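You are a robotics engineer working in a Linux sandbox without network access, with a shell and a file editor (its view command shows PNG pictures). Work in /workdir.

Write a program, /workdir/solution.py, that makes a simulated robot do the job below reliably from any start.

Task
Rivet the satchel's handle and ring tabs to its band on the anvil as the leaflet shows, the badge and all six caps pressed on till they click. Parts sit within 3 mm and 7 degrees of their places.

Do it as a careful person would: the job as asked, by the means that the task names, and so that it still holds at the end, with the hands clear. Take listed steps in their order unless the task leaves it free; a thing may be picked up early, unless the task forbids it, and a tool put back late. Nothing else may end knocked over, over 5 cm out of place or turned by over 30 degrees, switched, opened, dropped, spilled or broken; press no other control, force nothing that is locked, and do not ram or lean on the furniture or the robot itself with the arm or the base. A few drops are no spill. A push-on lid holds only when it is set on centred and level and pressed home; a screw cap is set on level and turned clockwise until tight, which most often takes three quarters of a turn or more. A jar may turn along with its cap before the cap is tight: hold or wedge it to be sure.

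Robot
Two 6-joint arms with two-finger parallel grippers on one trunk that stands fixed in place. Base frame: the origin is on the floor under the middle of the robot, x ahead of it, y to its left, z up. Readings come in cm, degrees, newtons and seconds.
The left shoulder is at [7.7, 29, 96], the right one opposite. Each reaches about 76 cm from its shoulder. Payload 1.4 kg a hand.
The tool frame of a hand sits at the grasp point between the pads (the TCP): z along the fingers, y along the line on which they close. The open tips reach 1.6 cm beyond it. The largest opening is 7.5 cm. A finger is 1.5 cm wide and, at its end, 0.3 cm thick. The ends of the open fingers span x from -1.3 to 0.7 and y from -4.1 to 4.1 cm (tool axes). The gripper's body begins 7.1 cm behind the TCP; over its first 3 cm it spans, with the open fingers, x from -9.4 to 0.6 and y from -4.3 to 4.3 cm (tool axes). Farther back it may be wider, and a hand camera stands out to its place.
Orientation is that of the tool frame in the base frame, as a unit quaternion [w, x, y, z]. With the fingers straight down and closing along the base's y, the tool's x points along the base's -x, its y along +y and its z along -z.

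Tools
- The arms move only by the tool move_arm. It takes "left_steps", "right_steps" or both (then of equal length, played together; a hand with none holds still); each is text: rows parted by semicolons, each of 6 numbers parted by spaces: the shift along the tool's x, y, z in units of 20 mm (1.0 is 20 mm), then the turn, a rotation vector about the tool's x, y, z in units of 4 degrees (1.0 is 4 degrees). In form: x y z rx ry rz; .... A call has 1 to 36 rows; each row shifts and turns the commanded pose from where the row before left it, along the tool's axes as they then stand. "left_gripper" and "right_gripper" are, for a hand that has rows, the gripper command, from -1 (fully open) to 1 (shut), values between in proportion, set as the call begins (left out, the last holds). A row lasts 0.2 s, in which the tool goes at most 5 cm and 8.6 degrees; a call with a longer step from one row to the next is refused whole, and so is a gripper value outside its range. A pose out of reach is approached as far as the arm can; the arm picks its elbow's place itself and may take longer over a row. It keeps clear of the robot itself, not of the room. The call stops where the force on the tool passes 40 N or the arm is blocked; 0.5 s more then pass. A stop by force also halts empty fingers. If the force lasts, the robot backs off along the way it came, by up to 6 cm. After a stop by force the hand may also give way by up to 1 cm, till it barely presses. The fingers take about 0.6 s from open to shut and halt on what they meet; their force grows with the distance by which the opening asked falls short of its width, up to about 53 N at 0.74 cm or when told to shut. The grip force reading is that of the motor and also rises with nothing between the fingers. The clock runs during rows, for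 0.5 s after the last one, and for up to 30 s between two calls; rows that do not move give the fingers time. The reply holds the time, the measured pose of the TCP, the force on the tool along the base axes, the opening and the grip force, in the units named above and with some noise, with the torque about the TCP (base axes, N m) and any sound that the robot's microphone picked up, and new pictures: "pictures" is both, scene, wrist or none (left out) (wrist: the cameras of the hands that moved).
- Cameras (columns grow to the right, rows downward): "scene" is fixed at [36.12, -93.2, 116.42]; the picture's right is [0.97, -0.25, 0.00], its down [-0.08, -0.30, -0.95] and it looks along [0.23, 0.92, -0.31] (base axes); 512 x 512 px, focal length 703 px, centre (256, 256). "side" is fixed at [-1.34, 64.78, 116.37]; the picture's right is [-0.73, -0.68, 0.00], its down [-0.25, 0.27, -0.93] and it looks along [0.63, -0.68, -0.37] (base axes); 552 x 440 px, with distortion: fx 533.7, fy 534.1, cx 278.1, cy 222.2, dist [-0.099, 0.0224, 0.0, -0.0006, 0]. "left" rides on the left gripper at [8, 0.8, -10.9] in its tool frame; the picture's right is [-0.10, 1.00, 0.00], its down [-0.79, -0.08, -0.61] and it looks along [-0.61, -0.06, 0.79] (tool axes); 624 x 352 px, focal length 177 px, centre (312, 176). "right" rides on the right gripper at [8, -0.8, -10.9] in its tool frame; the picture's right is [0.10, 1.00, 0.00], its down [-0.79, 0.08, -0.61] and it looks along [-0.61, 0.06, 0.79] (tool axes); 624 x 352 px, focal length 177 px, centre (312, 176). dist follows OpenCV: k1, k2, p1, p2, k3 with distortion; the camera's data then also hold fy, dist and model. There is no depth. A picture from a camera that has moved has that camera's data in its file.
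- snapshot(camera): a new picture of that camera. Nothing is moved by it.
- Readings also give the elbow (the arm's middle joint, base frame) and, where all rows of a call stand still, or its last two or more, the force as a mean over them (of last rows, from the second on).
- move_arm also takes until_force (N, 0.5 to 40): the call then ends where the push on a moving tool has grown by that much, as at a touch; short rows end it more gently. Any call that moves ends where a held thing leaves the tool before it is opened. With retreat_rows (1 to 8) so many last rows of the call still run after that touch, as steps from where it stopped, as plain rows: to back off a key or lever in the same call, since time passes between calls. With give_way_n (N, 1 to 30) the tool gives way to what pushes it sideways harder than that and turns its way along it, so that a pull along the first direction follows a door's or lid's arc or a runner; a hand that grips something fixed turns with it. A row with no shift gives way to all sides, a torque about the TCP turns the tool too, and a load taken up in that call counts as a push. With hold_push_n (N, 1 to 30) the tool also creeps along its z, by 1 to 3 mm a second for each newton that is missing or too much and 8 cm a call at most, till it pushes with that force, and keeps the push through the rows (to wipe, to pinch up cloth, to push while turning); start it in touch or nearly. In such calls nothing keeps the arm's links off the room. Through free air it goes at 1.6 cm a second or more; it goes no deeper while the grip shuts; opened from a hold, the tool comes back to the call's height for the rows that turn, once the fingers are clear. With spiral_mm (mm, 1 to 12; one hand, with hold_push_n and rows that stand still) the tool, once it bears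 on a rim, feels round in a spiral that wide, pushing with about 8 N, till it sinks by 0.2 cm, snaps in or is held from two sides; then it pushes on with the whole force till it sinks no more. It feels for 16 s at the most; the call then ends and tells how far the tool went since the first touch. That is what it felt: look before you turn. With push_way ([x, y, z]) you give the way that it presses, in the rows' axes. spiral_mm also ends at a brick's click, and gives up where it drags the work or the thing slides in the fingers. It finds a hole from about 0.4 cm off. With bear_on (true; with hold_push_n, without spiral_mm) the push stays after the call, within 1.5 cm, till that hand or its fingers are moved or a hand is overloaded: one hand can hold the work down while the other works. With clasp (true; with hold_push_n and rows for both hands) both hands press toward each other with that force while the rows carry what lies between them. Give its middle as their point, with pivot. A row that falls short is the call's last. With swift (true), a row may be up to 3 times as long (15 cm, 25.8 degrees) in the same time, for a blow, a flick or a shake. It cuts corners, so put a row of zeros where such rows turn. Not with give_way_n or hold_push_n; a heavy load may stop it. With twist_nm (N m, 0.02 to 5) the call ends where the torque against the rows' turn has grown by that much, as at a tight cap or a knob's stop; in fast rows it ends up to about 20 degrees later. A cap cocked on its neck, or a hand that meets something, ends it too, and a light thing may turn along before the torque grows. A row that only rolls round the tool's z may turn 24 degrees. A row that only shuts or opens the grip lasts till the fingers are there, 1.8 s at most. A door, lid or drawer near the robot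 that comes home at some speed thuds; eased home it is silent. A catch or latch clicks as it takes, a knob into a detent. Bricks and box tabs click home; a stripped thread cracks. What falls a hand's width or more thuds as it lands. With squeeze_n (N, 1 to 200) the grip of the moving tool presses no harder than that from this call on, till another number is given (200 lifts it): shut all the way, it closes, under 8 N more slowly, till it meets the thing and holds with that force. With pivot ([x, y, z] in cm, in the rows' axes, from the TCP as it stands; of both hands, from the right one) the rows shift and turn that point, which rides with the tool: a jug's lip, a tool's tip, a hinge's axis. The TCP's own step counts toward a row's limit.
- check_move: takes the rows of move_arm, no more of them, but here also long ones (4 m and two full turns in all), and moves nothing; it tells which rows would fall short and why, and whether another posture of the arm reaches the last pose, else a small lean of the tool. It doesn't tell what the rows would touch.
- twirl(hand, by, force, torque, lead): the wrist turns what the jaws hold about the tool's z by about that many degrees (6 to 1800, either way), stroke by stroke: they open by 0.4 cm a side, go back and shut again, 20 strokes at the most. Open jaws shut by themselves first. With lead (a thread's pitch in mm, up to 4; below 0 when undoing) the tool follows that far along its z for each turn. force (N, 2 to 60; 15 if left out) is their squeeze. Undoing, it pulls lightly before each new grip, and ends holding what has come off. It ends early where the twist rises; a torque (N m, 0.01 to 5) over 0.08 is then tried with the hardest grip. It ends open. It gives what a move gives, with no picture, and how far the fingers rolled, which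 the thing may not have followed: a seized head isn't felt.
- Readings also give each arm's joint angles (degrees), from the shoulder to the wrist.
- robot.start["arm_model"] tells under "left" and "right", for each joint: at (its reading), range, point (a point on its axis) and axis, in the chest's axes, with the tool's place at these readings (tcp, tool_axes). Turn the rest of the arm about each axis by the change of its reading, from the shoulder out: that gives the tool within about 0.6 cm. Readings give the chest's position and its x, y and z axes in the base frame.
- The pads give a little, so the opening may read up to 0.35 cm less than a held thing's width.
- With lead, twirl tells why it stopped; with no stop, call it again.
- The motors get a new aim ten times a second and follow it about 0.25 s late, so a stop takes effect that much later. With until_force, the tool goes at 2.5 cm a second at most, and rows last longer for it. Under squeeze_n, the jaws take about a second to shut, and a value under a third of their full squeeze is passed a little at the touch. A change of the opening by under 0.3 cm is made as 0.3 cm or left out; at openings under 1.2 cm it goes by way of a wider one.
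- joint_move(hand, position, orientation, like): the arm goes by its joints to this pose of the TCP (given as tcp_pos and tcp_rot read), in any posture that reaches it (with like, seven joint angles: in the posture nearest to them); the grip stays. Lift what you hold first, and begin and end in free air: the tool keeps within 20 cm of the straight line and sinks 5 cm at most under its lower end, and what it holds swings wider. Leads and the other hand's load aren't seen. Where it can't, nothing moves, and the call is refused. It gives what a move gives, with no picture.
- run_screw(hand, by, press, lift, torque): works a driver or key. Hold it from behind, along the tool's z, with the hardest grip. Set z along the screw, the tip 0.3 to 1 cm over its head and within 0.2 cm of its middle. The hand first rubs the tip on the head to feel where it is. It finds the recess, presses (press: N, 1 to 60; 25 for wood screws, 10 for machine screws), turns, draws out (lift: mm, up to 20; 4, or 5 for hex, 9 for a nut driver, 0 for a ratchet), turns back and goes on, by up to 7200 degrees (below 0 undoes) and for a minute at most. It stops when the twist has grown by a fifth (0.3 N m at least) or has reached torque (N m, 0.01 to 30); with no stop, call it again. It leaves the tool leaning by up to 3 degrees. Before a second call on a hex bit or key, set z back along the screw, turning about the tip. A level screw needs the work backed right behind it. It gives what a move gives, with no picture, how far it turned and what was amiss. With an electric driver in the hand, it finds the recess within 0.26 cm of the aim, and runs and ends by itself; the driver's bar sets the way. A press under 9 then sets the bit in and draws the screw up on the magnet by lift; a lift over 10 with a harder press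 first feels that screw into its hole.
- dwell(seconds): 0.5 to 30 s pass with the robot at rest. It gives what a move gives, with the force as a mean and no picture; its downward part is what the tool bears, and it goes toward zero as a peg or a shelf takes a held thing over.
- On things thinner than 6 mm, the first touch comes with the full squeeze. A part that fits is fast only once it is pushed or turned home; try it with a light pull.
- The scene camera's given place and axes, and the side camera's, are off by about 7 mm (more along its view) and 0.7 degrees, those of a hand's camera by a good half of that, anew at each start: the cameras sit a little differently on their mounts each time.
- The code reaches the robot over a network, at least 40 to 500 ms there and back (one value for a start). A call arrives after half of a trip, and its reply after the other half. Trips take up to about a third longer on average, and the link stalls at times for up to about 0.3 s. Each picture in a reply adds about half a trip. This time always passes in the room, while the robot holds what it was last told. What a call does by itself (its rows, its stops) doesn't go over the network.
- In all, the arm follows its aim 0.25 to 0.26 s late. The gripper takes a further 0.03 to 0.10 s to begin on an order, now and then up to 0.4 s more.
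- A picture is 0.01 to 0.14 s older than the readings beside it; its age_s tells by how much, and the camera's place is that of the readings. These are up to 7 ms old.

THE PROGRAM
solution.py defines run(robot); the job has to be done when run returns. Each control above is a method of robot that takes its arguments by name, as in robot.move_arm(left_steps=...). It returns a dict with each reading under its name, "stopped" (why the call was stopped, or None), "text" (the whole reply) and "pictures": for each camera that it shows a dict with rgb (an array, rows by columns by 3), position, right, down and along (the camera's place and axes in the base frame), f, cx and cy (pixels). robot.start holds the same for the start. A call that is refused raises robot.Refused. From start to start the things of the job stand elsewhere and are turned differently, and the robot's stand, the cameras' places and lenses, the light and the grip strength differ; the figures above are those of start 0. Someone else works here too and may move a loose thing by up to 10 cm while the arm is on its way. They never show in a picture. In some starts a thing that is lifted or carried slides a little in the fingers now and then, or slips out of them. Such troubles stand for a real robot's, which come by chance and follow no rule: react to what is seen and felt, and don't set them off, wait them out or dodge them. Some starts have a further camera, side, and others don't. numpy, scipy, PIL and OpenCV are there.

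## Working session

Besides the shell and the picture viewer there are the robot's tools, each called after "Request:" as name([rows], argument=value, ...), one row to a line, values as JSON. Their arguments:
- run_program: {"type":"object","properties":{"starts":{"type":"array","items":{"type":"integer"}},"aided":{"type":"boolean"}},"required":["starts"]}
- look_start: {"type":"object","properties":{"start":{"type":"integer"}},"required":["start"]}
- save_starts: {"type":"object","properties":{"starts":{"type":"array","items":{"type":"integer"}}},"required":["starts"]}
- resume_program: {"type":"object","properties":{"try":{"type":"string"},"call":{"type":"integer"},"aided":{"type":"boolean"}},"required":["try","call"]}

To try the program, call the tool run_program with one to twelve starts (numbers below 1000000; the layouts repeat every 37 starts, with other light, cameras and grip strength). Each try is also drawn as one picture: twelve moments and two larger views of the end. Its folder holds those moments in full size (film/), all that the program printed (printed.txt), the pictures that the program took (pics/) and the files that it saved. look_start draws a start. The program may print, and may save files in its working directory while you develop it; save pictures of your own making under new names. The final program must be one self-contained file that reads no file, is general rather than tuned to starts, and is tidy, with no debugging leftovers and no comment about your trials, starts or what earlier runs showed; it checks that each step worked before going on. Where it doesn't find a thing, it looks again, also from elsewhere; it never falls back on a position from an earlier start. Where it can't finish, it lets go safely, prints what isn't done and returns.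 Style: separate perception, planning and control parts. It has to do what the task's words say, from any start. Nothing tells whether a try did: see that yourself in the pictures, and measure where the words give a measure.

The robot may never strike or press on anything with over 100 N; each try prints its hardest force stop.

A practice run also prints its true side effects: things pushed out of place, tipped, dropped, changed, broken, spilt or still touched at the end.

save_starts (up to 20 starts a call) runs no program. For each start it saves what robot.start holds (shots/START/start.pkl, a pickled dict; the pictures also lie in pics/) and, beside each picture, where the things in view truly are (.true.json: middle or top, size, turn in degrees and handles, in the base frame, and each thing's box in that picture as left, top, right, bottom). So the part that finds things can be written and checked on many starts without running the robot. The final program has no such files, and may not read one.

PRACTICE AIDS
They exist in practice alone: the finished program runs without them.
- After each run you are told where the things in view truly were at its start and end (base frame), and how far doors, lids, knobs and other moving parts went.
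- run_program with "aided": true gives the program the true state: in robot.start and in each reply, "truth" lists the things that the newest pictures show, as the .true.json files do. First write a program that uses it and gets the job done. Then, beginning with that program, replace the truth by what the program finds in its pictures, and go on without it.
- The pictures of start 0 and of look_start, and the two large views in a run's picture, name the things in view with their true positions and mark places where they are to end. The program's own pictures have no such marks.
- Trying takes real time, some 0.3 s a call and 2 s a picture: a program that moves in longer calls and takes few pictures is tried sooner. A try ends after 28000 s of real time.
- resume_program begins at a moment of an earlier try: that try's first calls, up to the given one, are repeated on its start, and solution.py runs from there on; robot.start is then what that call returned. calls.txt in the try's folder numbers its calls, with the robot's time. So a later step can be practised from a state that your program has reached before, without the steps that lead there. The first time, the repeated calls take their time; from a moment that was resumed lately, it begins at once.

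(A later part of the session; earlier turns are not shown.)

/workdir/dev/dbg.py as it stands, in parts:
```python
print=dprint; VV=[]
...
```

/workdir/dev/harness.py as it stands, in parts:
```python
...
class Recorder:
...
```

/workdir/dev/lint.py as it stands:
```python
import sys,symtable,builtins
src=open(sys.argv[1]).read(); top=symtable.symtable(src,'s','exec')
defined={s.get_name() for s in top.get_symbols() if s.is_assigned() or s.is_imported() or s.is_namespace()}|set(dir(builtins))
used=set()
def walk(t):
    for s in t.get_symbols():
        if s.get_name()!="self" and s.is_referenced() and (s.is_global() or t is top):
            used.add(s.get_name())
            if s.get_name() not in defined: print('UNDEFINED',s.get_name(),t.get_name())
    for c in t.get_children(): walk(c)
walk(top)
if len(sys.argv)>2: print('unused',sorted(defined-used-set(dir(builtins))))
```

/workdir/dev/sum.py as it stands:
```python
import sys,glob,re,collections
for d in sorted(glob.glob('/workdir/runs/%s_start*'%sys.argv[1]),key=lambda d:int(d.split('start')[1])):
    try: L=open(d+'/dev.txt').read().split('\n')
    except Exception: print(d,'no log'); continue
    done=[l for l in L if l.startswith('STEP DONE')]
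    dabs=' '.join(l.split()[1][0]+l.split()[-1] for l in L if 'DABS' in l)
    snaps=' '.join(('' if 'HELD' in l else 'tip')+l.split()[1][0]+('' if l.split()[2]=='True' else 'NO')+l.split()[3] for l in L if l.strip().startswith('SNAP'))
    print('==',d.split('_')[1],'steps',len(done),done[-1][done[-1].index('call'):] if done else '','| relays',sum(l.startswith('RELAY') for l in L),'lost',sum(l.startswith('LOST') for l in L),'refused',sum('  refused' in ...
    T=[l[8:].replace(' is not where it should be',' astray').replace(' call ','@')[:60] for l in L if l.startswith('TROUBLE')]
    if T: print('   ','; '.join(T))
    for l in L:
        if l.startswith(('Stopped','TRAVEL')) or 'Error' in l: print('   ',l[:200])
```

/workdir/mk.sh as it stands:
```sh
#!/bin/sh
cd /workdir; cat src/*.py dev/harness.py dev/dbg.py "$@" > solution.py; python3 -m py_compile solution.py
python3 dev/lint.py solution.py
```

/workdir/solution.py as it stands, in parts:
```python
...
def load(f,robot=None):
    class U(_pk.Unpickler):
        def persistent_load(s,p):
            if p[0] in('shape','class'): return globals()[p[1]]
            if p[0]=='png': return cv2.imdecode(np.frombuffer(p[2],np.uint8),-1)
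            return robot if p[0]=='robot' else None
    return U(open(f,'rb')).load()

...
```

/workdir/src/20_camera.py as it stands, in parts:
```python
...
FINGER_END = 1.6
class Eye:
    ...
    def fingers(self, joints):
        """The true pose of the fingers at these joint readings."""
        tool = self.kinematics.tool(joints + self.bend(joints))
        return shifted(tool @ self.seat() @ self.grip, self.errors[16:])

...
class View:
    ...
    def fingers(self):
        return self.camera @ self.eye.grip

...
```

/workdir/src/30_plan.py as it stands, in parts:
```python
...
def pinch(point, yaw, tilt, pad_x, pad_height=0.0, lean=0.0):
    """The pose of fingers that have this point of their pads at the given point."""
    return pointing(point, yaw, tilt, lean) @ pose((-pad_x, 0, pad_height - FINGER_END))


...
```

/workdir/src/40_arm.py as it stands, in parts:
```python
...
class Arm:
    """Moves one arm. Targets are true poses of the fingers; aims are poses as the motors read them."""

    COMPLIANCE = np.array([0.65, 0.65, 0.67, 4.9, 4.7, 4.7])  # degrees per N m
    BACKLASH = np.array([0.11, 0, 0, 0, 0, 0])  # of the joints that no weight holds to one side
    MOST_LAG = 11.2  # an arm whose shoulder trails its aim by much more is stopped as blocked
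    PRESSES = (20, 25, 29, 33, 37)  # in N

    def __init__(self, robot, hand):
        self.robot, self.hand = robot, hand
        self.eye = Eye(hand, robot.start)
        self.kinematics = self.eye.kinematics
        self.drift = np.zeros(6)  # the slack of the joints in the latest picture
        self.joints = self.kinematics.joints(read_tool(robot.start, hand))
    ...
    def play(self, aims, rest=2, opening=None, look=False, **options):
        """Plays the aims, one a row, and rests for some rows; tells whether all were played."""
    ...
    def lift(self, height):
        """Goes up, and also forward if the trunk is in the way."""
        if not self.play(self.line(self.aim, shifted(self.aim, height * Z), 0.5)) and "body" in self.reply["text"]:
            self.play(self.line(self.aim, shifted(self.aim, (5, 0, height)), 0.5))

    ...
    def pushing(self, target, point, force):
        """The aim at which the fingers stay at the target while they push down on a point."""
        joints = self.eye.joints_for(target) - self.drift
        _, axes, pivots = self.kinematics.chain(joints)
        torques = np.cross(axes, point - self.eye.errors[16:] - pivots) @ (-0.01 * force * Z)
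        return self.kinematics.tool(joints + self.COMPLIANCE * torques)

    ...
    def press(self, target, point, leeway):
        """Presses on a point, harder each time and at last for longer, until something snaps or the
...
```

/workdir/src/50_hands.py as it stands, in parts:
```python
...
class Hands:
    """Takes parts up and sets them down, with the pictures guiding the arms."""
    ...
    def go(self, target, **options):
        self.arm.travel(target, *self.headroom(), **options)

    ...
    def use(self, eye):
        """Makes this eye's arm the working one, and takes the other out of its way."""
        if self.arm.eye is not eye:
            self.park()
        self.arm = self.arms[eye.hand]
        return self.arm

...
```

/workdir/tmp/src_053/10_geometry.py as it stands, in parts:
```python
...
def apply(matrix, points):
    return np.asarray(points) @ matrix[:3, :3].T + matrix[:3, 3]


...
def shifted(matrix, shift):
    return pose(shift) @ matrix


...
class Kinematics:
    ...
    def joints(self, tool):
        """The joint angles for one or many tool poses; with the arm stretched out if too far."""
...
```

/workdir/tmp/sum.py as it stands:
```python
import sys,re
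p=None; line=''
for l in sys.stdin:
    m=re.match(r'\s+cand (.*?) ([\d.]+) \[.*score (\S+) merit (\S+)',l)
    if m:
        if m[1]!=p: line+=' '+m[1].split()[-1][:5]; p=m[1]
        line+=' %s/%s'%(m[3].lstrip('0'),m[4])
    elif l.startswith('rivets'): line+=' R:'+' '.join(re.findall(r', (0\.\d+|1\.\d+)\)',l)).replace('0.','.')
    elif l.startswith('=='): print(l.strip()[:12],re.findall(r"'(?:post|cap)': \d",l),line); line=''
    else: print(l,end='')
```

```bash
cd /workdir && cat > tmp/x_press2.py <<'E'

def run(robot):
    robot=Recorder(robot); H=Hands(robot); arm=H.use(H.arms['right'].eye); K=arm.kinematics
    for place,tilt in (((64,-30,74.0),30),((61,-30,74.0),25),((56,-32,74.0),15),((48,-36,74.0),12),((34,-40,74.0),12)):
        T=pinch(np.array(place),0,tilt,0.6)
        H.go(shifted(T,4*Z),opening=0,squeeze_n=200)
        for _ in range(16):
            arm.play([shifted(arm.aim,-0.5*Z)])
            if arm.force[2]>4: break
        print('PLACE',place,arm.fingers[:3,3],arm.force)
        target=arm.fingers; pt=apply(target,(0.6,0,FINGER_END))
        print(arm.press(target,pt,0.5))
        arm.lift(3)
E
./mk.sh tmp/x_press2.py
```

```text
(no output)
```

Request:
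run_program(starts=[32])

```text
start 32: the program ran to its end; ended at 167 s after 84 calls; force stops 0; side effects: none; picture: runs/055_start32/film.png
truly, at the start (base frame, cm): stiffening strip middle [43.2, 38.7, 76.1], turned 0.0 degrees; leather band middle [43.2, 32.0, 76.2], turned 0.0 degrees; rivet post middle [54.4, 4.3, 75.6], turned 58.0 degrees; rivet post middle [63.7, -14.7, 74.8], turned 146.0 degrees; rivet post middle [60.0, -7.3, 74.8], turned 23.0 degrees; rivet post middle [69.6, -1.2, 74.8], turned -127.0 degrees; rivet post middle [50.1, -21.5, 76.0], turned -89.0 degrees; rivet post middle [49.9, -7.6, 74.8], turned -44.0 degrees; leather handle middle [59.4, 9.5, 76.7], turned -89.0 degrees; ring tab middle [34.8, 21.1, 75.5], turned -86.0 degrees; ring tab middle [67.7, 8.6, 75.5], turned -149.0 degrees; rivet cap middle [56.9, -20.7, 75.7], turned -35.0 degrees; rivet cap middle [40.0, -3.6, 74.5], turned 28.0 degrees; rivet cap middle [54.8, -2.9, 75.3], turned 175.0 degrees; rivet cap middle [36.2, 4.2, 74.5], turned -167.0 degrees; rivet cap middle [54.2, 12.7, 75.3], turned -77.0 degrees
truly, at the end (base frame, cm): stiffening strip middle [43.2, 38.7, 76.1], turned 0.0 degrees; leather band middle [43.2, 32.0, 76.2], turned 0.0 degrees; rivet post middle [54.4, 4.3, 75.6], turned 58.0 degrees; rivet post middle [63.7, -14.7, 74.8], turned 146.0 degrees; rivet post middle [60.0, -7.3, 74.8], turned 23.0 degrees; rivet post middle [69.6, -1.2, 74.8], turned -127.0 degrees; rivet post middle [50.1, -21.5, 76.0], turned -89.0 degrees; rivet post middle [49.9, -7.6, 74.8], turned -44.0 degrees; leather handle middle [59.4, 9.5, 76.7], turned -89.0 degrees; ring tab middle [34.8, 21.1, 75.5], turned -86.0 degrees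; ring tab middle [67.7, 8.6, 75.5], turned -149.0 degrees; rivet cap middle [56.9, -20.7, 75.7], turned -35.0 degrees; rivet cap middle [40.0, -3.6, 74.5], turned 28.0 degrees; rivet cap middle [54.8, -2.9, 75.3], turned 175.0 degrees; rivet cap middle [36.2, 4.2, 74.5], turned -167.0 degrees; rivet cap middle [54.2, 12.7, 75.3], turned -77.0 degrees
```

```bash
cd /workdir && cat runs/055_start32/dev.txt
```

```text
PLACE (64, -30, 74.0) [ 63.84 -30.09  74.98] [-1.83 -0.07  4.21]
   press 20 [-0.16  0.05 -0.  ] [-1.36  0.01  1.97] most 30.7 13 []
   press 25 [-0.41 -0.03 -0.01] [-1.96 -0.54  0.76] most 30.7 16 []
   press 29 [-0.37  0.05  0.18] [-2.96 -0.12  0.45] most 30.7 17 []
   press 30 [-0.46  0.08 -0.04] [-1.6 -0.7  5.1] most 30.7 24 ['stopped in row 12 (right hand): the arm was blocked (hand on something outside); the commanded pose is now the measured one']
False
PLACE (61, -30, 74.0) [ 60.24 -30.08  74.98] [-0.88 -0.16  4.59]
   press 20 [-0.04  0.04 -0.08] [-2.09  0.26  3.29] most 32.9 13 []
   press 25 [-0.03  0.04 -0.07] [-1.28  0.02  3.29] most 32.9 14 []
   press 29 [-0.05  0.04 -0.07] [ 0.03 -0.46  4.71] most 32.9 16 []
   press 32 [-0.08  0.06 -0.05] [-1.2 -0.4  6.7] most 32.9 23 ['stopped in row 12 (right hand): the arm was blocked (hand on something outside); the commanded pose is now the measured one']
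False
PLACE (56, -32, 74.0) [ 55.44 -31.87  74.96] [-0.35  0.08  4.39]
   press 20 [-0.01 -0.   -0.05] [-1.1   0.26  5.03] most 36.5 13 []
   press 25 [-0.08  0.04 -0.05] [-1.38  0.    3.8 ] most 36.5 13 []
   press 29 [-0.06  0.07 -0.05] [-0.11  0.35  4.63] most 36.5 14 []
   press 33 [-0.07  0.11 -0.06] [-0.64 -0.46  4.71] most 36.5 14 []
   press 36 [ 0.01  0.07 -0.01] [-1.1  0.4  2.5] most 36.5 23 ['stopped in row 11 (right hand): the arm was blocked (hand on something outside); the commanded pose is now the measured one']
False
PLACE (48, -36, 74.0) [ 47.68 -36.04  75.1 ] [-0.74 -0.27  5.36]
   press 20 [-0.06  0.   -0.06] [-0.16  0.12  4.87] most 37.0 12 []
   press 25 [-0.07  0.01 -0.05] [-0.37  0.37  4.76] most 37.0 13 []
   press 29 [-0.05  0.06 -0.07] [-0.97  0.59  5.37] most 37.0 13 []
   press 33 [-0.05  0.03 -0.06] [-0.01  0.59  5.77] most 37.0 14 []
   press 37 [-0.06  0.04 -0.07] [-0.55  0.37  5.68] most 37.0 20 []
False
PLACE (34, -40, 74.0) [ 33.46 -40.14  71.19] [0.   0.24 0.39]
   press 20 [-1.21  0.13 -0.94] [ 0.04 -0.16 -0.3 ] most 37.0 12 []
False
```

```bash
cd /workdir && cat > tmp/x_press2.py <<'E'

def run(robot):
    robot=Recorder(robot); H=Hands(robot); arm=H.use(H.arms['right'].eye); K=arm.kinematics
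    Arm.PRESSES=(20,37)
    for place,tilt in (((64,-30,74.0),30),((57,-32,74.0),15)):
      for lag in (10.0,10.3,10.6,10.9):
        Arm.MOST_LAG=lag
        T=pinch(np.array(place),0,tilt,0.6)
        H.go(shifted(T,3*Z),opening=0,squeeze_n=200)
        for _ in range(16):
            arm.play([shifted(arm.aim,-0.5*Z)])
            if arm.force[2]>4: break
        print('PLACE',place,lag,arm.fingers[:3,3],arm.force,arm.joints)
        target=arm.fingers; pt=apply(target,(0.6,0,FINGER_END))
        print(arm.press(target,pt,0.8),arm.joints,K.joints(arm.pushing(target,pt,arm.last_force))-arm.joints)
        arm.lift(3)
E
./mk.sh tmp/x_press2.py
```

```text
(no output)
```

Request:
run_program(starts=[32])

```text
start 32: the program ran to its end; ended at 206 s after 115 calls; force stops 0; side effects: none; picture: runs/056_start32/film.png
truly, at the start (base frame, cm): stiffening strip middle [43.2, 38.7, 76.1], turned 0.0 degrees; leather band middle [43.2, 32.0, 76.2], turned 0.0 degrees; rivet post middle [54.4, 4.3, 75.6], turned 58.0 degrees; rivet post middle [63.7, -14.7, 74.8], turned 146.0 degrees; rivet post middle [60.0, -7.3, 74.8], turned 23.0 degrees; rivet post middle [69.6, -1.2, 74.8], turned -127.0 degrees; rivet post middle [50.1, -21.5, 76.0], turned -89.0 degrees; rivet post middle [49.9, -7.6, 74.8], turned -44.0 degrees; leather handle middle [59.4, 9.5, 76.7], turned -89.0 degrees; ring tab middle [34.8, 21.1, 75.5], turned -86.0 degrees; ring tab middle [67.7, 8.6, 75.5], turned -149.0 degrees; rivet cap middle [56.9, -20.7, 75.7], turned -35.0 degrees; rivet cap middle [40.0, -3.6, 74.5], turned 28.0 degrees; rivet cap middle [54.8, -2.9, 75.3], turned 175.0 degrees; rivet cap middle [36.2, 4.2, 74.5], turned -167.0 degrees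; rivet cap middle [54.2, 12.7, 75.3], turned -77.0 degrees
truly, at the end (base frame, cm): stiffening strip middle [43.2, 38.7, 76.1], turned 0.0 degrees; leather band middle [43.2, 32.0, 76.2], turned 0.0 degrees; rivet post middle [54.4, 4.3, 75.6], turned 58.0 degrees; rivet post middle [63.7, -14.7, 74.8], turned 146.0 degrees; rivet post middle [60.0, -7.3, 74.8], turned 23.0 degrees; rivet post middle [69.6, -1.2, 74.8], turned -127.0 degrees; rivet post middle [50.1, -21.5, 76.0], turned -89.0 degrees; rivet post middle [49.9, -7.6, 74.8], turned -44.0 degrees; leather handle middle [59.4, 9.5, 76.7], turned -89.0 degrees; ring tab middle [34.8, 21.1, 75.5], turned -86.0 degrees; ring tab middle [67.7, 8.6, 75.5], turned -149.0 degrees; rivet cap middle [56.9, -20.7, 75.7], turned -35.0 degrees; rivet cap middle [40.0, -3.6, 74.5], turned 28.0 degrees; rivet cap middle [54.8, -2.9, 75.3], turned 175.0 degrees; rivet cap middle [36.2, 4.2, 74.5], turned -167.0 degrees; rivet cap middle [40.2, 8.8, 74.5], turned 12.0 degrees
```

```bash
cd /workdir && cat runs/056_start32/dev.txt
```

```text
PLACE (64, -30, 74.0) 10.0 [ 63.78 -30.14  74.91] [-3.2   0.03  4.55] [-0.15 64.68 58.86 24.99 89.92 -0.18]
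   press 20 [-0.05  0.04  0.04] [-2.06 -0.23  1.49] most 27.4 13 []
   press 27 [-0.07  0.07  0.05] [-0.19 -0.07  1.87] most 27.4 22 []
False [-0.15 64.57 58.91 25.19 89.67 -0.18] [ 0.   10.11  5.87 11.2   0.26 -0.01]
PLACE (64, -30, 74.0) 10.3 [ 63.77 -30.1   74.9 ] [-4.08 -0.04  5.98] [-0.15 64.56 59.18 24.69 89.85 -0.04]
   press 20 [-0.26  0.07  0.04] [-0.57  0.05  1.91] most 28.3 13 []
   press 28 [-0.53  0.04  0.08] [-2.41  0.18  0.84] most 28.3 22 []
False [-0.15 63.94 59.91 25.55 89.71 -0.  ] [-0.   10.92  5.38 10.95  0.19 -0.05]
PLACE (64, -30, 74.0) 10.6 [ 63.68 -30.1   74.88] [-3.61 -0.18  5.91] [-0.15 64.68 58.86 25.24 89.86  0.05]
   press 20 [-0.14  0.04  0.06] [-2.95  0.18  1.67] most 29.1 13 []
   press 29 [-0.31  0.08  0.15] [-2.51 -0.21  0.05] most 29.1 23 []
False [-0.15 64.37 58.89 26.25 89.57 -0.07] [ 0.   10.91  6.24 10.95  0.34  0.1 ]
PLACE (64, -30, 74.0) 10.9 [ 63.76 -30.12  74.92] [-3.2  -0.42  4.45] [-0.09 64.29 59.74 24.17 90.11 -0.04]
   press 20 [0.   0.05 0.05] [-1.33  0.12  1.84] most 29.9 13 []
   press 29 [-0.26  0.01  0.05] [-2.21 -0.08  0.45] most 29.9 24 []
False [-0.09 64.08 59.86 24.85 90.06 -0.12] [-0.   11.11  6.36 11.96  0.01  0.1 ]
PLACE (57, -32, 74.0) 10.0 [ 57.24 -31.87  74.93] [-1.62  0.08  4.14] [-2.08 62.37 60.27 40.93 89.49 -2.19]
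   press 20 [-0.22  0.03  0.03] [-2.19  0.23  0.8 ] most 31.3 13 []
   press 31 [-0.22  0.01  0.09] [-1.96  0.2   1.14] most 31.3 20 []
False [-2.19 62.22 60.33 41.49 89.14 -2.18] [ 0.11 10.15  5.34  2.32  0.31  0.  ]
PLACE (57, -32, 74.0) 10.3 [ 57.21 -31.88  74.95] [-1.85 -0.02  4.24] [-2.17 62.42 60.13 41.14 89.24 -2.25]
   press 20 [0.05 0.06 0.06] [-1.06 -0.22  1.84] most 32.3 13 []
   press 32 [0.02 0.03 0.03] [ 0.29 -0.01  2.19] most 32.3 20 []
False [-2.17 62.43 60.03 41.23 89.15 -2.21] [-0.   10.28  5.66  2.79  0.15 -0.07]
PLACE (57, -32, 74.0) 10.6 [ 57.1  -31.98  74.93] [-2.22  0.02  4.62] [-2.17 61.99 61.05 40.53 89.59 -2.24]
   press 20 [-0.26  0.04  0.04] [-2.01  0.32  1.37] most 33.3 13 []
   press 33 [-0.39  0.07  0.08] [-2.75  0.08  0.3 ] most 33.3 21 []
False [-2.17 61.73 61.3  41.35 89.39 -2.24] [ 0.   10.85  5.48  2.24  0.1   0.03]
PLACE (57, -32, 74.0) 10.9 [ 57.18 -31.92  74.93] [-1.29  0.26  4.33] [-2.18 62.22 60.58 40.77 89.36 -2.16]
   press 20 [ 0.   -0.    0.04] [-0.14 -0.56  2.72] most 34.2 13 []
   press 34 [-0.1   0.07  0.05] [-1.83  0.16  0.9 ] most 34.2 22 []
False [-2.18 62.16 60.57 41.09 89.16 -2.04] [ 0.   10.96  5.91  2.82  0.23 -0.14]
```

```bash
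cd /workdir && sed -i 's/MOST_LAG = 11.2/MOST_LAG = 10.8/' src/40_arm.py && ./mk.sh && rm -rf tmp/src_057 && cp -r src tmp/src_057 && df -h . | tail -1
```

```text
/dev/vda        252G   23G   59G  28% /
```

Request:
run_program(starts=[143,144,145,116])

```text
start 143: the program ran to its end; ended at 3597 s after 1123 calls; force stops 0; side effects: none; picture: runs/057_start143/film.png
truly, at the start (base frame, cm): stiffening strip middle [43.2, 38.7, 76.1], turned 0.0 degrees; leather band middle [43.2, 32.0, 76.2], turned 0.0 degrees; rivet post middle [54.4, 4.3, 75.6], turned 58.0 degrees; rivet post middle [63.7, -14.7, 74.8], turned 146.0 degrees; rivet post middle [60.0, -7.3, 74.8], turned 23.0 degrees; rivet post middle [69.6, -1.2, 74.8], turned -127.0 degrees; rivet post middle [50.1, -21.5, 76.0], turned -89.0 degrees; rivet post middle [49.9, -7.6, 74.8], turned -44.0 degrees; leather handle middle [59.4, 9.5, 76.7], turned -89.0 degrees; ring tab middle [34.8, 21.1, 75.5], turned -86.0 degrees; ring tab middle [67.7, 8.7, 75.5], turned -149.0 degrees; rivet cap middle [56.9, -20.7, 75.7], turned -35.0 degrees; rivet cap middle [40.0, -3.6, 74.5], turned 28.0 degrees; rivet cap middle [54.8, -2.9, 75.3], turned 175.0 degrees; rivet cap middle [36.2, 4.2, 74.5], turned -167.0 degrees; rivet cap middle [54.2, 12.7, 75.3], turned -77.0 degrees
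truly, at the end (base frame, cm): stiffening strip middle [52.4, 9.0, 76.7], turned 90.0 degrees; leather band middle [52.4, 9.0, 76.9], turned 90.0 degrees; rivet post middle [52.4, 1.5, 77.2], turned -78.0 degrees; rivet post middle [52.4, 18.6, 77.2], turned 46.0 degrees; leather handle middle [52.4, 9.0, 79.7], turned -90.0 degrees; ring tab middle [52.5, 21.7, 78.6], turned 89.0 degrees; ring tab middle [52.5, -3.6, 78.6], turned -88.0 degrees; rivet cap middle [52.4, 18.6, 78.0], turned 129.0 degrees; rivet cap middle [52.4, 21.2, 78.0], turned -139.0 degrees; rivet cap middle [52.4, 1.5, 78.0], turned -75.0 degrees; rivet cap middle [52.4, -0.6, 78.0], turned 88.0 degrees; rivet cap middle [52.4, 16.5, 78.0], turned -46.0 degrees; rivet cap middle [52.5, -3.1, 78.0], turned 177.0 degrees; oval badge middle [52.4, 9.0, 77.2], turned -90.0 degrees; strap rest middle [43.2, 35.2, 75.0], turned -90.0 degrees; thumb nut middle [43.5, 51.0, 75.1], turned -90.0 degrees

start 144: the program ran to its end; ended at 2590 s after 958 calls; force stops 0; side effects: none; picture: runs/057_start144/film.png
truly, at the start (base frame, cm): stiffening strip middle [39.4, 30.0, 76.1], turned -7.0 degrees; leather band middle [38.7, 23.3, 76.2], turned -7.0 degrees; rivet post middle [22.4, 7.1, 74.8], turned -104.0 degrees; rivet post middle [53.2, -25.2, 74.8], turned 16.0 degrees; rivet post middle [48.8, -22.7, 74.8], turned -144.0 degrees; rivet post middle [57.3, -19.7, 74.8], turned -160.0 degrees; rivet post middle [28.4, -8.4, 74.8], turned -74.0 degrees; leather handle middle [62.7, 4.4, 76.7], turned 93.0 degrees; ring tab middle [36.5, 8.9, 75.5], turned -126.0 degrees; ring tab middle [28.9, 7.3, 75.5], turned -113.0 degrees; rivet cap middle [28.6, 1.2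, 74.5], turned -118.0 degrees; rivet cap middle [30.3, -12.5, 74.5], turned 173.0 degrees; rivet cap middle [26.1, -4.7, 74.5], turned -113.0 degrees; rivet cap middle [26.1, -21.9, 74.5], turned 174.0 degrees; rivet cap middle [54.3, -8.8, 74.5], turned -123.0 degrees; rivet cap middle [36.4, -0.1, 74.5], turned 42.0 degrees
truly, at the end (base frame, cm): stiffening strip middle [42.5, -1.0, 76.7], turned -90.0 degrees; leather band middle [42.4, -1.0, 76.9], turned -90.0 degrees; rivet post middle [42.4, 8.6, 77.2], turned 13.0 degrees; leather handle middle [42.5, -1.0, 79.7], turned 90.0 degrees; ring tab middle [42.4, 11.6, 78.6], turned 91.0 degrees; ring tab middle [42.5, -13.6, 78.6], turned -89.0 degrees; rivet cap middle [42.4, -10.6, 78.0], turned -86.0 degrees; rivet cap middle [42.4, -13.1, 78.0], turned -138.0 degrees; rivet cap middle [42.5, 6.5, 78.0], turned 81.0 degrees; rivet cap middle [42.4, 8.6, 78.0], turned -126.0 degrees; rivet cap middle [42.4, -8.5, 78.0], turned 134.0 degrees; rivet cap middle [42.5, 11.1, 78.0], turned 88.0 degrees; oval badge middle [42.4, -1.0, 77.2], turned -90.0 degrees; thumb nut middle [33.5, 41.0, 75.1], turned -90.0 degrees; thumb nut middle [33.5, 47.0, 75.1], turned -90.0 degrees; bearing cover middle [33.5, 56.2, 74.7], turned -94.0 degrees

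start 145: the program ran to its end; ended at 310 s after 104 calls; force stops 0; side effects: none; picture: runs/057_start145/film.png
truly, at the start (base frame, cm): stiffening strip middle [36.1, 24.8, 76.1], turned -15.0 degrees; leather band middle [34.3, 18.3, 76.2], turned -15.0 degrees; rivet post middle [33.8, -38.4, 74.8], turned -156.0 degrees; rivet post middle [24.5, -22.9, 74.8], turned 89.0 degrees; rivet post middle [32.1, -13.8, 74.8], turned -54.0 degrees; rivet post middle [43.2, -6.0, 74.8], turned -113.0 degrees; rivet post middle [35.8, -7.2, 75.6], turned 159.0 degrees; rivet post middle [19.6, -17.2, 74.8], turned 25.0 degrees; leather handle middle [52.1, -17.6, 76.7], turned 94.0 degrees; ring tab middle [50.2, -2.7, 75.5], turned 63.0 degrees; ring tab middle [45.3, -10.1, 75.5], turned -84.0 degrees; rivet cap middle [22.2, -8.0, 74.5], turned 32.0 degrees; rivet cap middle [31.2, -9.2, 74.5], turned -49.0 degrees; rivet cap middle [21.0, -29.9, 74.5], turned 78.0 degrees; rivet cap middle [30.1, 0.7, 74.5], turned 167.0 degrees; rivet cap middle [35.7, -16.3, 75.3], turned -73.0 degrees
truly, at the end (base frame, cm): stiffening strip middle [36.1, 24.8, 76.1], turned -15.0 degrees; leather band middle [34.3, 18.3, 76.2], turned -15.0 degrees; rivet post middle [33.8, -38.4, 74.8], turned -156.0 degrees; rivet post middle [24.5, -22.9, 74.8], turned 89.0 degrees; rivet post middle [32.1, -13.8, 74.8], turned -54.0 degrees; rivet post middle [46.6, -1.0, 74.8], turned -127.0 degrees; rivet post middle [35.8, -7.2, 75.6], turned 159.0 degrees; rivet post middle [19.6, -17.2, 74.8], turned 25.0 degrees; leather handle middle [52.1, -17.6, 76.7], turned 94.0 degrees; ring tab middle [50.2, -2.7, 75.5], turned 63.0 degrees; ring tab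 middle [45.3, -10.1, 75.5], turned -84.0 degrees; rivet cap middle [22.2, -8.0, 74.5], turned 32.0 degrees; rivet cap middle [31.2, -9.2, 74.5], turned -49.0 degrees; rivet cap middle [21.0, -29.9, 74.5], turned 78.0 degrees; rivet cap middle [30.1, 0.7, 74.5], turned 167.0 degrees; rivet cap middle [35.7, -16.3, 75.3], turned -73.0 degrees

start 116: the program ran to its end; ended at 2087 s after 695 calls; force stops 0; side effects: none; picture: runs/057_start116/film.png
truly, at the start (base frame, cm): stiffening strip middle [59.6, 30.1, 76.1], turned -20.0 degrees; leather band middle [57.4, 23.8, 76.2], turned -20.0 degrees; rivet post middle [45.5, -27.7, 74.8], turned 73.0 degrees; rivet post middle [47.8, -9.4, 74.8], turned -14.0 degrees; rivet post middle [56.7, -28.1, 74.8], turned 173.0 degrees; rivet post middle [37.7, 8.2, 74.8], turned -122.0 degrees; rivet post middle [39.7, -21.3, 74.8], turned -47.0 degrees; rivet post middle [47.6, 5.7, 74.8], turned 75.0 degrees; leather handle middle [71.3, 4.9, 76.7], turned 102.0 degrees; ring tab middle [43.1, 7.3, 75.5], turned 167.0 degrees; ring tab middle [63.1, 0.4, 75.5], turned 175.0 degrees; rivet cap middle [40.7, -2.9, 74.5], turned -161.0 degrees; rivet cap middle [41.2, -9.6, 74.5], turned -24.0 degrees; rivet cap middle [65.2, -5.9, 74.5], turned -150.0 degrees; rivet cap middle [67.7, -19.9, 74.5], turned -91.0 degrees; rivet cap middle [50.5, -6.4, 74.5], turned 154.0 degrees
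truly, at the end (base frame, cm): stiffening strip middle [57.5, 4.0, 76.7], turned -90.0 degrees; leather band middle [57.4, 4.0, 76.9], turned -90.0 degrees; rivet post middle [57.5, -5.6, 77.2], turned 13.0 degrees; rivet post middle [57.4, 11.5, 77.2], turned 14.0 degrees; rivet post middle [57.5, -3.6, 77.2], turned -105.0 degrees; rivet post middle [57.4, 13.6, 77.2], turned -33.0 degrees; rivet post middle [57.4, -8.2, 77.2], turned 53.0 degrees; rivet post middle [57.4, 16.1, 77.2], turned 101.0 degrees; leather handle middle [57.4, 4.0, 79.7], turned 90.0 degrees; ring tab middle [57.4, 16.6, 78.6], turned 85.0 degrees; ring tab middle [57.4, -8.7, 78.6], turned -88.0 degrees; rivet cap middle [57.5, -3.6, 78.0], turned 136.0 degrees; rivet cap middle [57.4, 16.1, 78.0], turned 49.0 degrees; rivet cap middle [57.4, 13.6, 78.0], turned -78.0 degrees; rivet cap middle [57.5, -5.6, 78.0], turned -121.0 degrees; rivet cap middle [57.4, 11.5, 78.0], turned 153.0 degrees
```

```bash
cd /workdir; python3 dev/sum.py 057; cat runs/057_start145/dev.txt | cut -c1-260 | tail -50; cat runs/057_start145/printed.txt | head
```

```text
== start116 steps 13 call 678 real 2533 | relays 1 lost 0 refused 0 | dabs p2 p3 p4 p5 p1 p8 s2 b4 b3 r1 r2 r3 h1 c1 c2 c1 c1 c1 c1 | snaps tipb25 c20 c20 c20 c20 c25 c31
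== start143 steps 16 call 1105 real 3919 | relays 7 lost 1 refused 0 | dabs p1 p2 p1 p3 p2 p3 s2 p2 s1 b2 b2 r1 r2 h7 c1 c4 c2 c2 c8 c1 c1 | snaps tipb25 c20 cNO31 c20 c20 c32 c20 c20
    the strip does not go over the posts@490; a post astray@506; a post astray@596; the left arm was stopped on its way@715; a band astray@716; the cap does not snap on@945
    TRAVEL ['stopped in row 5 (left hand): the held thing left the tool; the commanded pose is now the measured one']
== start144 steps 14 call 941 real 2998 | relays 4 lost 0 refused 0 | dabs p2 p1 p3 p1 p1 p4 p26 s4 b5 b3 r1 r1 h1 c1 c1 c2 c1 c1 c2 | snaps tipb25 c20 c29 c29 c20 c33 c20
    a post astray@304; a ring tab astray@583; a ring tab astray@604; the cap does not go into its place@793
== start145 steps 0  | relays 0 lost 0 refused 28 | dabs  | snaps 
    TRAVEL ["right hand out of reach, approached as far as the arm can: row 13 (row 13: the arm would meet the robot's body; short by 0.2 cm and 5.0 degrees)"]
    Stopped: the right arm was stopped on its way.
  refused right right hand would fall short: row 7, 8, 9, 10, 11, 12, 13, 14 (row 7: the arm would meet the robot's body; short by 0.2 cm and 11.0 degrees; another po
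  refused right right hand would fall short: row 8, 9, 10, 11, 12, 13, 14 (row 8: the arm would meet the robot's body; short by 0.1 cm and 19.0 degrees; another postu
  refused right right hand would fall short: row 7, 8, 9, 10, 11, 12, 13, 14 (row 7: the arm would meet the robot's body; short by 0.1 cm and 14.0 degrees; another po
  refused right right hand would fall short: row 7, 8, 9, 10, 11, 12, 13, 14 (row 7: the arm would meet the robot's body; short by 0.1 cm and 14.0 degrees; another po
  refused right right hand would fall short: row 7, 8, 9, 10, 11, 12, 13, 14 (row 7: the arm would meet the robot's body; short by 0.4 cm and 13.0 degrees; another po
rivets ['cap [ 36.7 -29.1  75.3] t0 0.99', 'cap [ 35.1 -16.3  74.8] t0 0.97', 'cap [ 20.4 -30.   74. ] t0 0.96', 'cap [21.5 -7.9 74. ] t0 0.94', 'cap [30.6 -9.1 74. ] t0 0.93', 'cap [29.5  0.7 73.9] t0 0.92', 'post [ 31.5 -13.7  74. ] t0 0.87', 'post [ 18.8 -1
EXAMINED cap [ 36.7 -29.1  75.3] t0 0.99 -> cap [ 36.7 -29.3  75.2] t0 0.99 3 None call 70
EXAMINED cap [ 35.1 -16.3  74.8] t0 0.97 -> cap [ 35.1 -16.3  74.7] t0 0.99 3 None call 76
  refused right right hand would fall short: row 6, 7, 8, 9, 10, 11, 12, 13, 14 (row 6: the arm would meet the robot's body; short by 0.2 cm and 18.0 degrees; another
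  refused right right hand would fall short: row 6, 7, 8, 9, 10, 11, 12, 13, 14 (row 6: the arm would meet the robot's body; short by 0.2 cm and 6.0 degrees; another 
  refused right right hand would fall short: row 7, 8, 9, 10, 11, 12, 13, 14 (row 7: the arm would meet the robot's body; short by 0.4 cm and 14.0 degrees; another po
  refused right right hand would fall short: row 7, 8, 9, 10, 11, 12, 13, 14 (row 7: the arm would meet the robot's body; short by 0.2 cm and 13.0 degrees; another po
  refused right right hand would fall short: row 9, 10, 11, 12, 13, 14 (row 9: the arm would meet the robot's body; short by 0.2 cm and 13.0 degrees; another posture 
  refused right right hand would fall short: row 8, 9, 10, 11, 12, 13, 14 (row 8: the arm would meet the robot's body; short by 0.1 cm and 5.0 degrees; another postur
  refused right right hand would fall short: row 7, 8, 9, 10, 11, 12, 13, 14 (row 7: the arm would meet the robot's body; short by 0.1 cm and 3.0 degrees; another pos
  refused right right hand would fall short: row 9, 10, 11, 12, 13, 14 (row 9: the arm would meet the robot's body; short by 0.1 cm and 6.0 degrees; another posture o
  refused right right hand would fall short: row 7, 8, 9, 10, 11, 12, 13, 14 (row 7: the arm would meet the robot's body; short by 0.2 cm and 10.0 degrees; another po
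  refused right right hand would fall short: row 7, 8, 9, 10, 11, 12, 13, 14 (row 7: the arm would meet the robot's body; short by 0.1 cm and 8.0 degrees; another pos
  refused right right hand would fall short: row 8, 9, 10, 11, 12, 13, 14 (row 8: the arm would meet the robot's body; short by 0.2 cm and 7.0 degrees; another postur
  refused right right hand would fall short: row 7, 8, 9, 10, 11, 12, 13, 14 (row 7: the arm would meet the robot's body; short by 0.1 cm and 9.0 degrees; another pos
  refused right right hand would fall short: row 9, 10, 11, 12, 13, 14 (row 9: the arm would meet the robot's body; short by 0.3 cm and 8.0 degrees; another posture o
  refused right right hand would fall short: row 6, 7, 8, 9, 10, 11, 12, 13, 14 (row 6: the arm would meet the robot's body; short by 0.1 cm and 4.0 degrees; another 
  refused right right hand would fall short: row 7, 8, 9, 10, 11, 12, 13, 14 (row 7: the arm would meet the robot's body; short by 0.1 cm and 6.0 degrees; another pos
  refused right right hand would fall short: row 5, 6, 7, 8, 9, 10, 11, 12, 13, 14 (row 5: the arm would meet the robot's body; short by 0.2 cm and 7.0 degrees; no cl
  refused right right hand would fall short: row 9, 10, 11, 12, 13, 14 (row 9: the arm would meet the robot's body; short by 0.6 cm and 15.0 degrees; another posture 
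  refused right right hand would fall short: row 10, 11, 12 (row 10: the arm would meet the robot's body; short by 0.5 cm and 8.0 degrees; another posture of the arm 
  refused right right hand would fall short: row 7, 8, 9, 10, 11, 12, 13, 14 (row 7: the arm would meet the robot's body; short by 0.2 cm and 6.0 degrees; another pos
  refused right right hand would fall short: row 7, 8, 9, 10, 11, 12, 13, 14 (row 7: the arm would meet the robot's body; short by 0.2 cm and 11.0 degrees; another po
  refused right right hand would fall short: row 6, 7, 8, 9, 10, 11, 12, 13, 14 (row 6: the arm would meet the robot's body; short by 0.1 cm and 5.0 degrees; another 
  refused right right hand would fall short: row 6, 7, 8, 9, 10, 11, 12, 13, 14 (row 6: the arm would meet the robot's body; short by 0.2 cm and 10.0 degrees; another
TRAVEL ["right hand out of reach, approached as far as the arm can: row 13 (row 13: the arm would meet the robot's body; short by 0.2 cm and 5.0 degrees)"]
Stopped: the right arm was stopped on its way.
Not done: the post at 12.1 cm from the anvil's middle.
Not done: the post at 9.6 cm from the anvil's middle.
Not done: the post at 7.5 cm from the anvil's middle.
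Not done: the post at -12.1 cm from the anvil's middle.
Not done: the post at -9.6 cm from the anvil's middle.
Not done: the post at -7.5 cm from the anvil's middle.
Not done: the strip at 0.0 cm from the anvil's middle.
Not done: the band at 0.0 cm from the anvil's middle.
Not done: the badge at 0.0 cm from the anvil's middle.
Not done: the ring tab at 12.1 cm from the anvil's middle.
Not done: the ring tab at -12.1 cm from the anvil's middle.
Not done: the handle at 0.0 cm from the anvil's middle.
Not done: the cap at 12.1 cm from the anvil's middle.
Not done: the cap at -12.1 cm from the anvil's middle.
Not done: the cap at -9.6 cm from the anvil's middle.
Not done: the cap at -7.5 cm from the anvil's middle.
Not done: the cap at 7.5 cm from the anvil's middle.
Not done: the cap at 9.6 cm from the anvil's middle.
```

```bash
cd /workdir && cat dev/harness.py | head -80; tail -c 2500 runs/057_start145/log.txt; ls runs/057_start145; ls tmp/*trunk* tmp/*gap* 2>/dev/null
```

```text
# ---- dev harness ----
import pickle as _pk, os as _os, time as _time, traceback as _tb, glob as _glob
np.set_printoptions(precision=2,suppress=True,linewidth=200)
LIMIT=1400
class Recorder:
    def __init__(s, robot, n0=0):
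        s.r = robot; s.start = robot.start; s.Refused = robot.Refused; s.n=n0
    def __getattr__(s, name):
        if name.startswith('__'): raise AttributeError(name)
        f = getattr(s.r, name)
        def call(**k):
            s.n+=1
            if s.n==LIMIT: raise RuntimeError('call limit')
            o = f(**k)
            with open('log.txt','a') as g: _b.print('##',s.n,name,{a:b for a,b in k.items() if 'steps' not in a},'\n'+o['text'],file=g)
            for l in o['text'].split('\n'):
                if l.startswith('heard'): print('    HEARD',l,'call',s.n)
            return o
        return call
def _shapes(): return {k:v for k,v in globals().items() if isinstance(v,Shape) and k.isupper()}
class _P(_pk.Pickler):
    def persistent_id(s,o):
        if isinstance(o,Shape):
            for k,v in _shapes().items():
                if v is o: return ('shape',k)
        if isinstance(o,type) and globals().get(o.__name__) is o and o.__module__==Eye.__module__: return ('class',o.__name__)
        if isinstance(o,Recorder): return ('robot',)
        if isinstance(o,np.ndarray) and o.shape[:2]==(352,624):
            if o.dtype!=np.uint8: return ('none',)
            return ('png',id(o),cv2.imencode('.png',o)[1].tobytes())
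        if isinstance(o,np.ndarray) and o.size>300000: return ('none',)
def dump(obj,f): _P(open(f,'wb')).dump(obj)
def load(f,robot=None):
    class U(_pk.Unpickler):
        def persistent_load(s,p):
            if p[0] in('shape','class'): return globals()[p[1]]
            if p[0]=='png': return cv2.imdecode(np.frombuffer(p[2],np.uint8),-1)
            return robot if p[0]=='robot' else None
    return U(open(f,'rb')).load()

def resume(robot,f):
    robot=Recorder(robot); S=load('/workdir/runs/'+f,robot); robot.n=S['n']; return robot,S
def reaching(arm,place,tilt,roll=0): return pointing(place,heading(np.asarray(place)-arm.kinematics.base),tilt)@pose(turn=roll*Z)
def tips(F,x=0.0,h=0.0): return F@pose((-x,0,-(FINGER_END-h)))
def said(a): return [l for l in a.reply['text'].split('\n') if not l.startswith(('left','right','chest','time','stops so')) or 'reach' in l]
import builtins as _b
def dprint(*a,**k):
    with open('dev.txt','a') as f: _b.print(*a,file=f,**k)

def keep(view,hands):
    VV[:]=[view]; _os.makedirs('v',exist_ok=True)
    dump(dict(v=view,sc=hands.scene,held=hands.held,truth=hands.arm.reply.get('truth')),'v/%04d.pkl'%hands.arm.robot.n)
cv2.setNumThreads(1)
6, 0.2]
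left_ft_torque: [0.01, -0.01, -0.03]
left_grip_width: 4.99
left_grasp_force: 0.1
left_joint angles: [-30.9, -4.4, 0.0, 108.7, 72.5, 92.4, -11.6]
left_elbow: [5.99, 30.01, 122.3]
right_tcp_pos: [22.08, -30.38, 82.68]
right_tcp_rot: [-0.012, 0.163, 0.986, -0.033]
right_ft_force: [-0.4, 0.5, 0.4]
right_ft_torque: [-0.02, -0.01, 0.0]
right_grip_width: 4.99
right_grasp_force: 0.1
right_joint angles: [-2.2, -1.4, 0.0, 143.8, 39.4, 93.5, 16.6]
right_elbow: [7.4, -30.02, 122.42]
right hand out of reach, approached as far as the arm can: row 13 (row 13: the arm would meet the robot's body; short by 0.2 cm and 5.0 degrees)
right joints allow a turn about the tool's z of: [100.0, 0.0]
chest position: [-0.0, 0.0, 95.99]
chest axes: [[1.0, 0.0, 0.0], [0.0, 1.0, 0.0], [0.0, 0.0, 1.0]]
## 103 move_arm {} 
time_s: 306.4
left_tcp_pos: [24.26, 42.77, 97.93]
left_tcp_rot: [0.019, -0.168, 0.985, 0.03]
left_ft_force: [0.3, 0.2, 0.4]
left_mean force: [-0.17, 0.35, -0.27]
left_ft_torque: [0.0, -0.02, 0.0]
left_grip_width: 4.99
left_grasp_force: 0.1
left_joint angles: [-30.9, -4.5, 0.0, 108.7, 72.5, 92.4, -11.6]
left_elbow: [5.99, 30.01, 122.3]
right_tcp_pos: [22.09, -30.43, 85.58]
right_tcp_rot: [-0.013, 0.16, 0.986, -0.032]
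right_ft_force: [0.5, -0.6, 0.1]
right_mean force: [-0.06, -0.12, -0.56]
right_ft_torque: [0.0, -0.01, 0.01]
right_grip_width: 4.99
right_grasp_force: 0.1
right_joint angles: [-2.3, -5.7, 0.0, 139.9, 47.8, 93.5, 16.3]
right_elbow: [5.41, -30.01, 122.31]
right joints allow a turn about the tool's z of: [110.0, -10.0]
chest position: [-0.0, 0.0, 95.99]
chest axes: [[1.0, 0.0, 0.0], [0.0, 1.0, 0.0], [0.0, 0.0, 1.0]]
## 104 move_arm {} 
time_s: 309.5
left_tcp_pos: [24.26, 42.77, 97.93]
left_tcp_rot: [0.019, -0.168, 0.985, 0.03]
left_ft_force: [0.7, 0.0, -0.1]
left_mean force: [0.21, -0.11, 0.0]
left_ft_torque: [0.0, 0.03, 0.0]
left_grip_width: 4.99
left_grasp_force: 0.2
left_joint angles: [-30.9, -4.5, 0.0, 108.7, 72.5, 92.4, -11.6]
left_elbow: [5.99, 30.01, 122.3]
right_tcp_pos: [24.76, -41.58, 97.7]
right_tcp_rot: [-0.019, 0.163, 0.986, -0.01]
right_ft_force: [0.2, 0.5, -1.0]
right_mean force: [-0.35, 0.2, -0.34]
right_ft_torque: [0.0, -0.01, -0.04]
right_grip_width: 4.99
right_grasp_force: 0.1
right_joint angles: [-28.4, -0.4, 0.0, 106.0, 76.0, 91.8, -9.5]
right_elbow: [7.6, -30.9, 122.41]
right joints allow a turn about the tool's z of: [140.0, -110.0]
chest position: [-0.0, 0.0, 95.99]
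chest axes: [[1.0, 0.0, 0.0], [0.0, 1.0, 0.0], [0.0, 0.0, 1.0]]
calls.txt
dev.txt
end.pkl
film
film.png
log.txt
pics
printed.txt
solution.py
v
tmp/trunk.pkl
```

```bash
cd /workdir && grep -ln "trunk.pkl" tmp/*.py dev/*.py runs/*/solution.py | head; python3 - <<'E'
import pickle
D=pickle.load(open('/workdir/tmp/trunk.pkl','rb'))
print(type(D),len(D)); print(D[0] if isinstance(D,(list,tuple)) else list(D)[:5])
E
grep -A1 "check_move" runs/057_start145/log.txt | grep -v "^--" | tail -8 | cut -c1-600
```

```text
tmp/a8.py
tmp/a9.py
dev/trunk.py
runs/041_start0/solution.py
runs/041_start1/solution.py
<class 'tuple'> 4
[[[ 11.44291073 -23.80701012 121.65075448]
  [ 20.17351618 -13.87325335 100.17176462]
  [ 22.12643664 -11.65120392  93.38880082]
  [ 19.65694282 -21.41947131  83.74580064]
  [ 23.17340748  -8.56544506  86.48960925]
  [ 23.13004993  -8.69323369  76.47253432]]

 [[ 17.1484988  -20.86453392 119.29952334]
  [ 27.2570785  -12.58121357  97.72515845]
  [ 26.06480603 -13.55820294  90.48748077]
  [ 12.31123605 -11.25085465  90.63015845]
  [ 23.6254845  -13.00346348  83.27923032]
  [ 16.69487539 -11.42733572  76.21930974]]

 [[  1.81054952 -32.71558971 121.45709587]
  [ 18.72602173 -21.75102943 106.29479994]
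  [ 20.78256262 -20.41798555  99.31241972]
  [ 16.36206786 -30.11096074  90.31184429]
  [ 22.14386239 -17.94404305  92.22416384]
  [ 21.77900067 -18.60712031  82.23480928]]

 ...

 [[  5.97884663 -30.02974525 122.32133485]
  [ 16.47478704 -15.27066422 104.76414936]
  [ 18.61016099 -12.2679645   98.34667537]
  [ 12.45480251 -19.08071434  87.84891839]
  [ 21.43688961  -9.64088909  91.76450398]
  [ 21.99077735  -9.12612271  81.7750984 ]]

 [[ 13.54469278 -14.6737579  117.66735828]
  [ 22.89169789   4.31369028 103.94291633]
  [ 22.10715213   2.71996889  96.75928632]
  [ 25.84366053 -10.71436435  96.51009712]
  [ 22.59484182   0.47455832  89.48349151]
  [ 24.06062544  -6.27417151  82.22634854]]

 [[  6.58285457 -29.67848811 122.36625701]
  [ 22.01160956 -21.16774037 104.31713813]
  [ 22.90894807 -20.67275411  96.98844301]
  [ 17.50390835 -31.76154992  90.48236483]
  [ 23.52029407 -19.60114221  89.4588478 ]
  [ 22.08978871 -22.10863645  79.86582288]]]
## 98 check_move {} 
right hand would fall short: row 7, 8, 9, 10, 11, 12, 13, 14 (row 7: the arm would meet the robot's body; short by 0.2 cm and 11.0 degrees; another posture of the arm reaches the last pose)
## 99 check_move {} 
right hand would fall short: row 6, 7, 8, 9, 10, 11, 12, 13, 14 (row 6: the arm would meet the robot's body; short by 0.1 cm and 5.0 degrees; another posture of the arm reaches the last pose)
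## 100 check_move {} 
right hand would fall short: row 6, 7, 8, 9, 10, 11, 12, 13, 14 (row 6: the arm would meet the robot's body; short by 0.2 cm and 10.0 degrees; another posture of the arm reaches the last pose)
## 101 check_move {} 
every row is in reach
```

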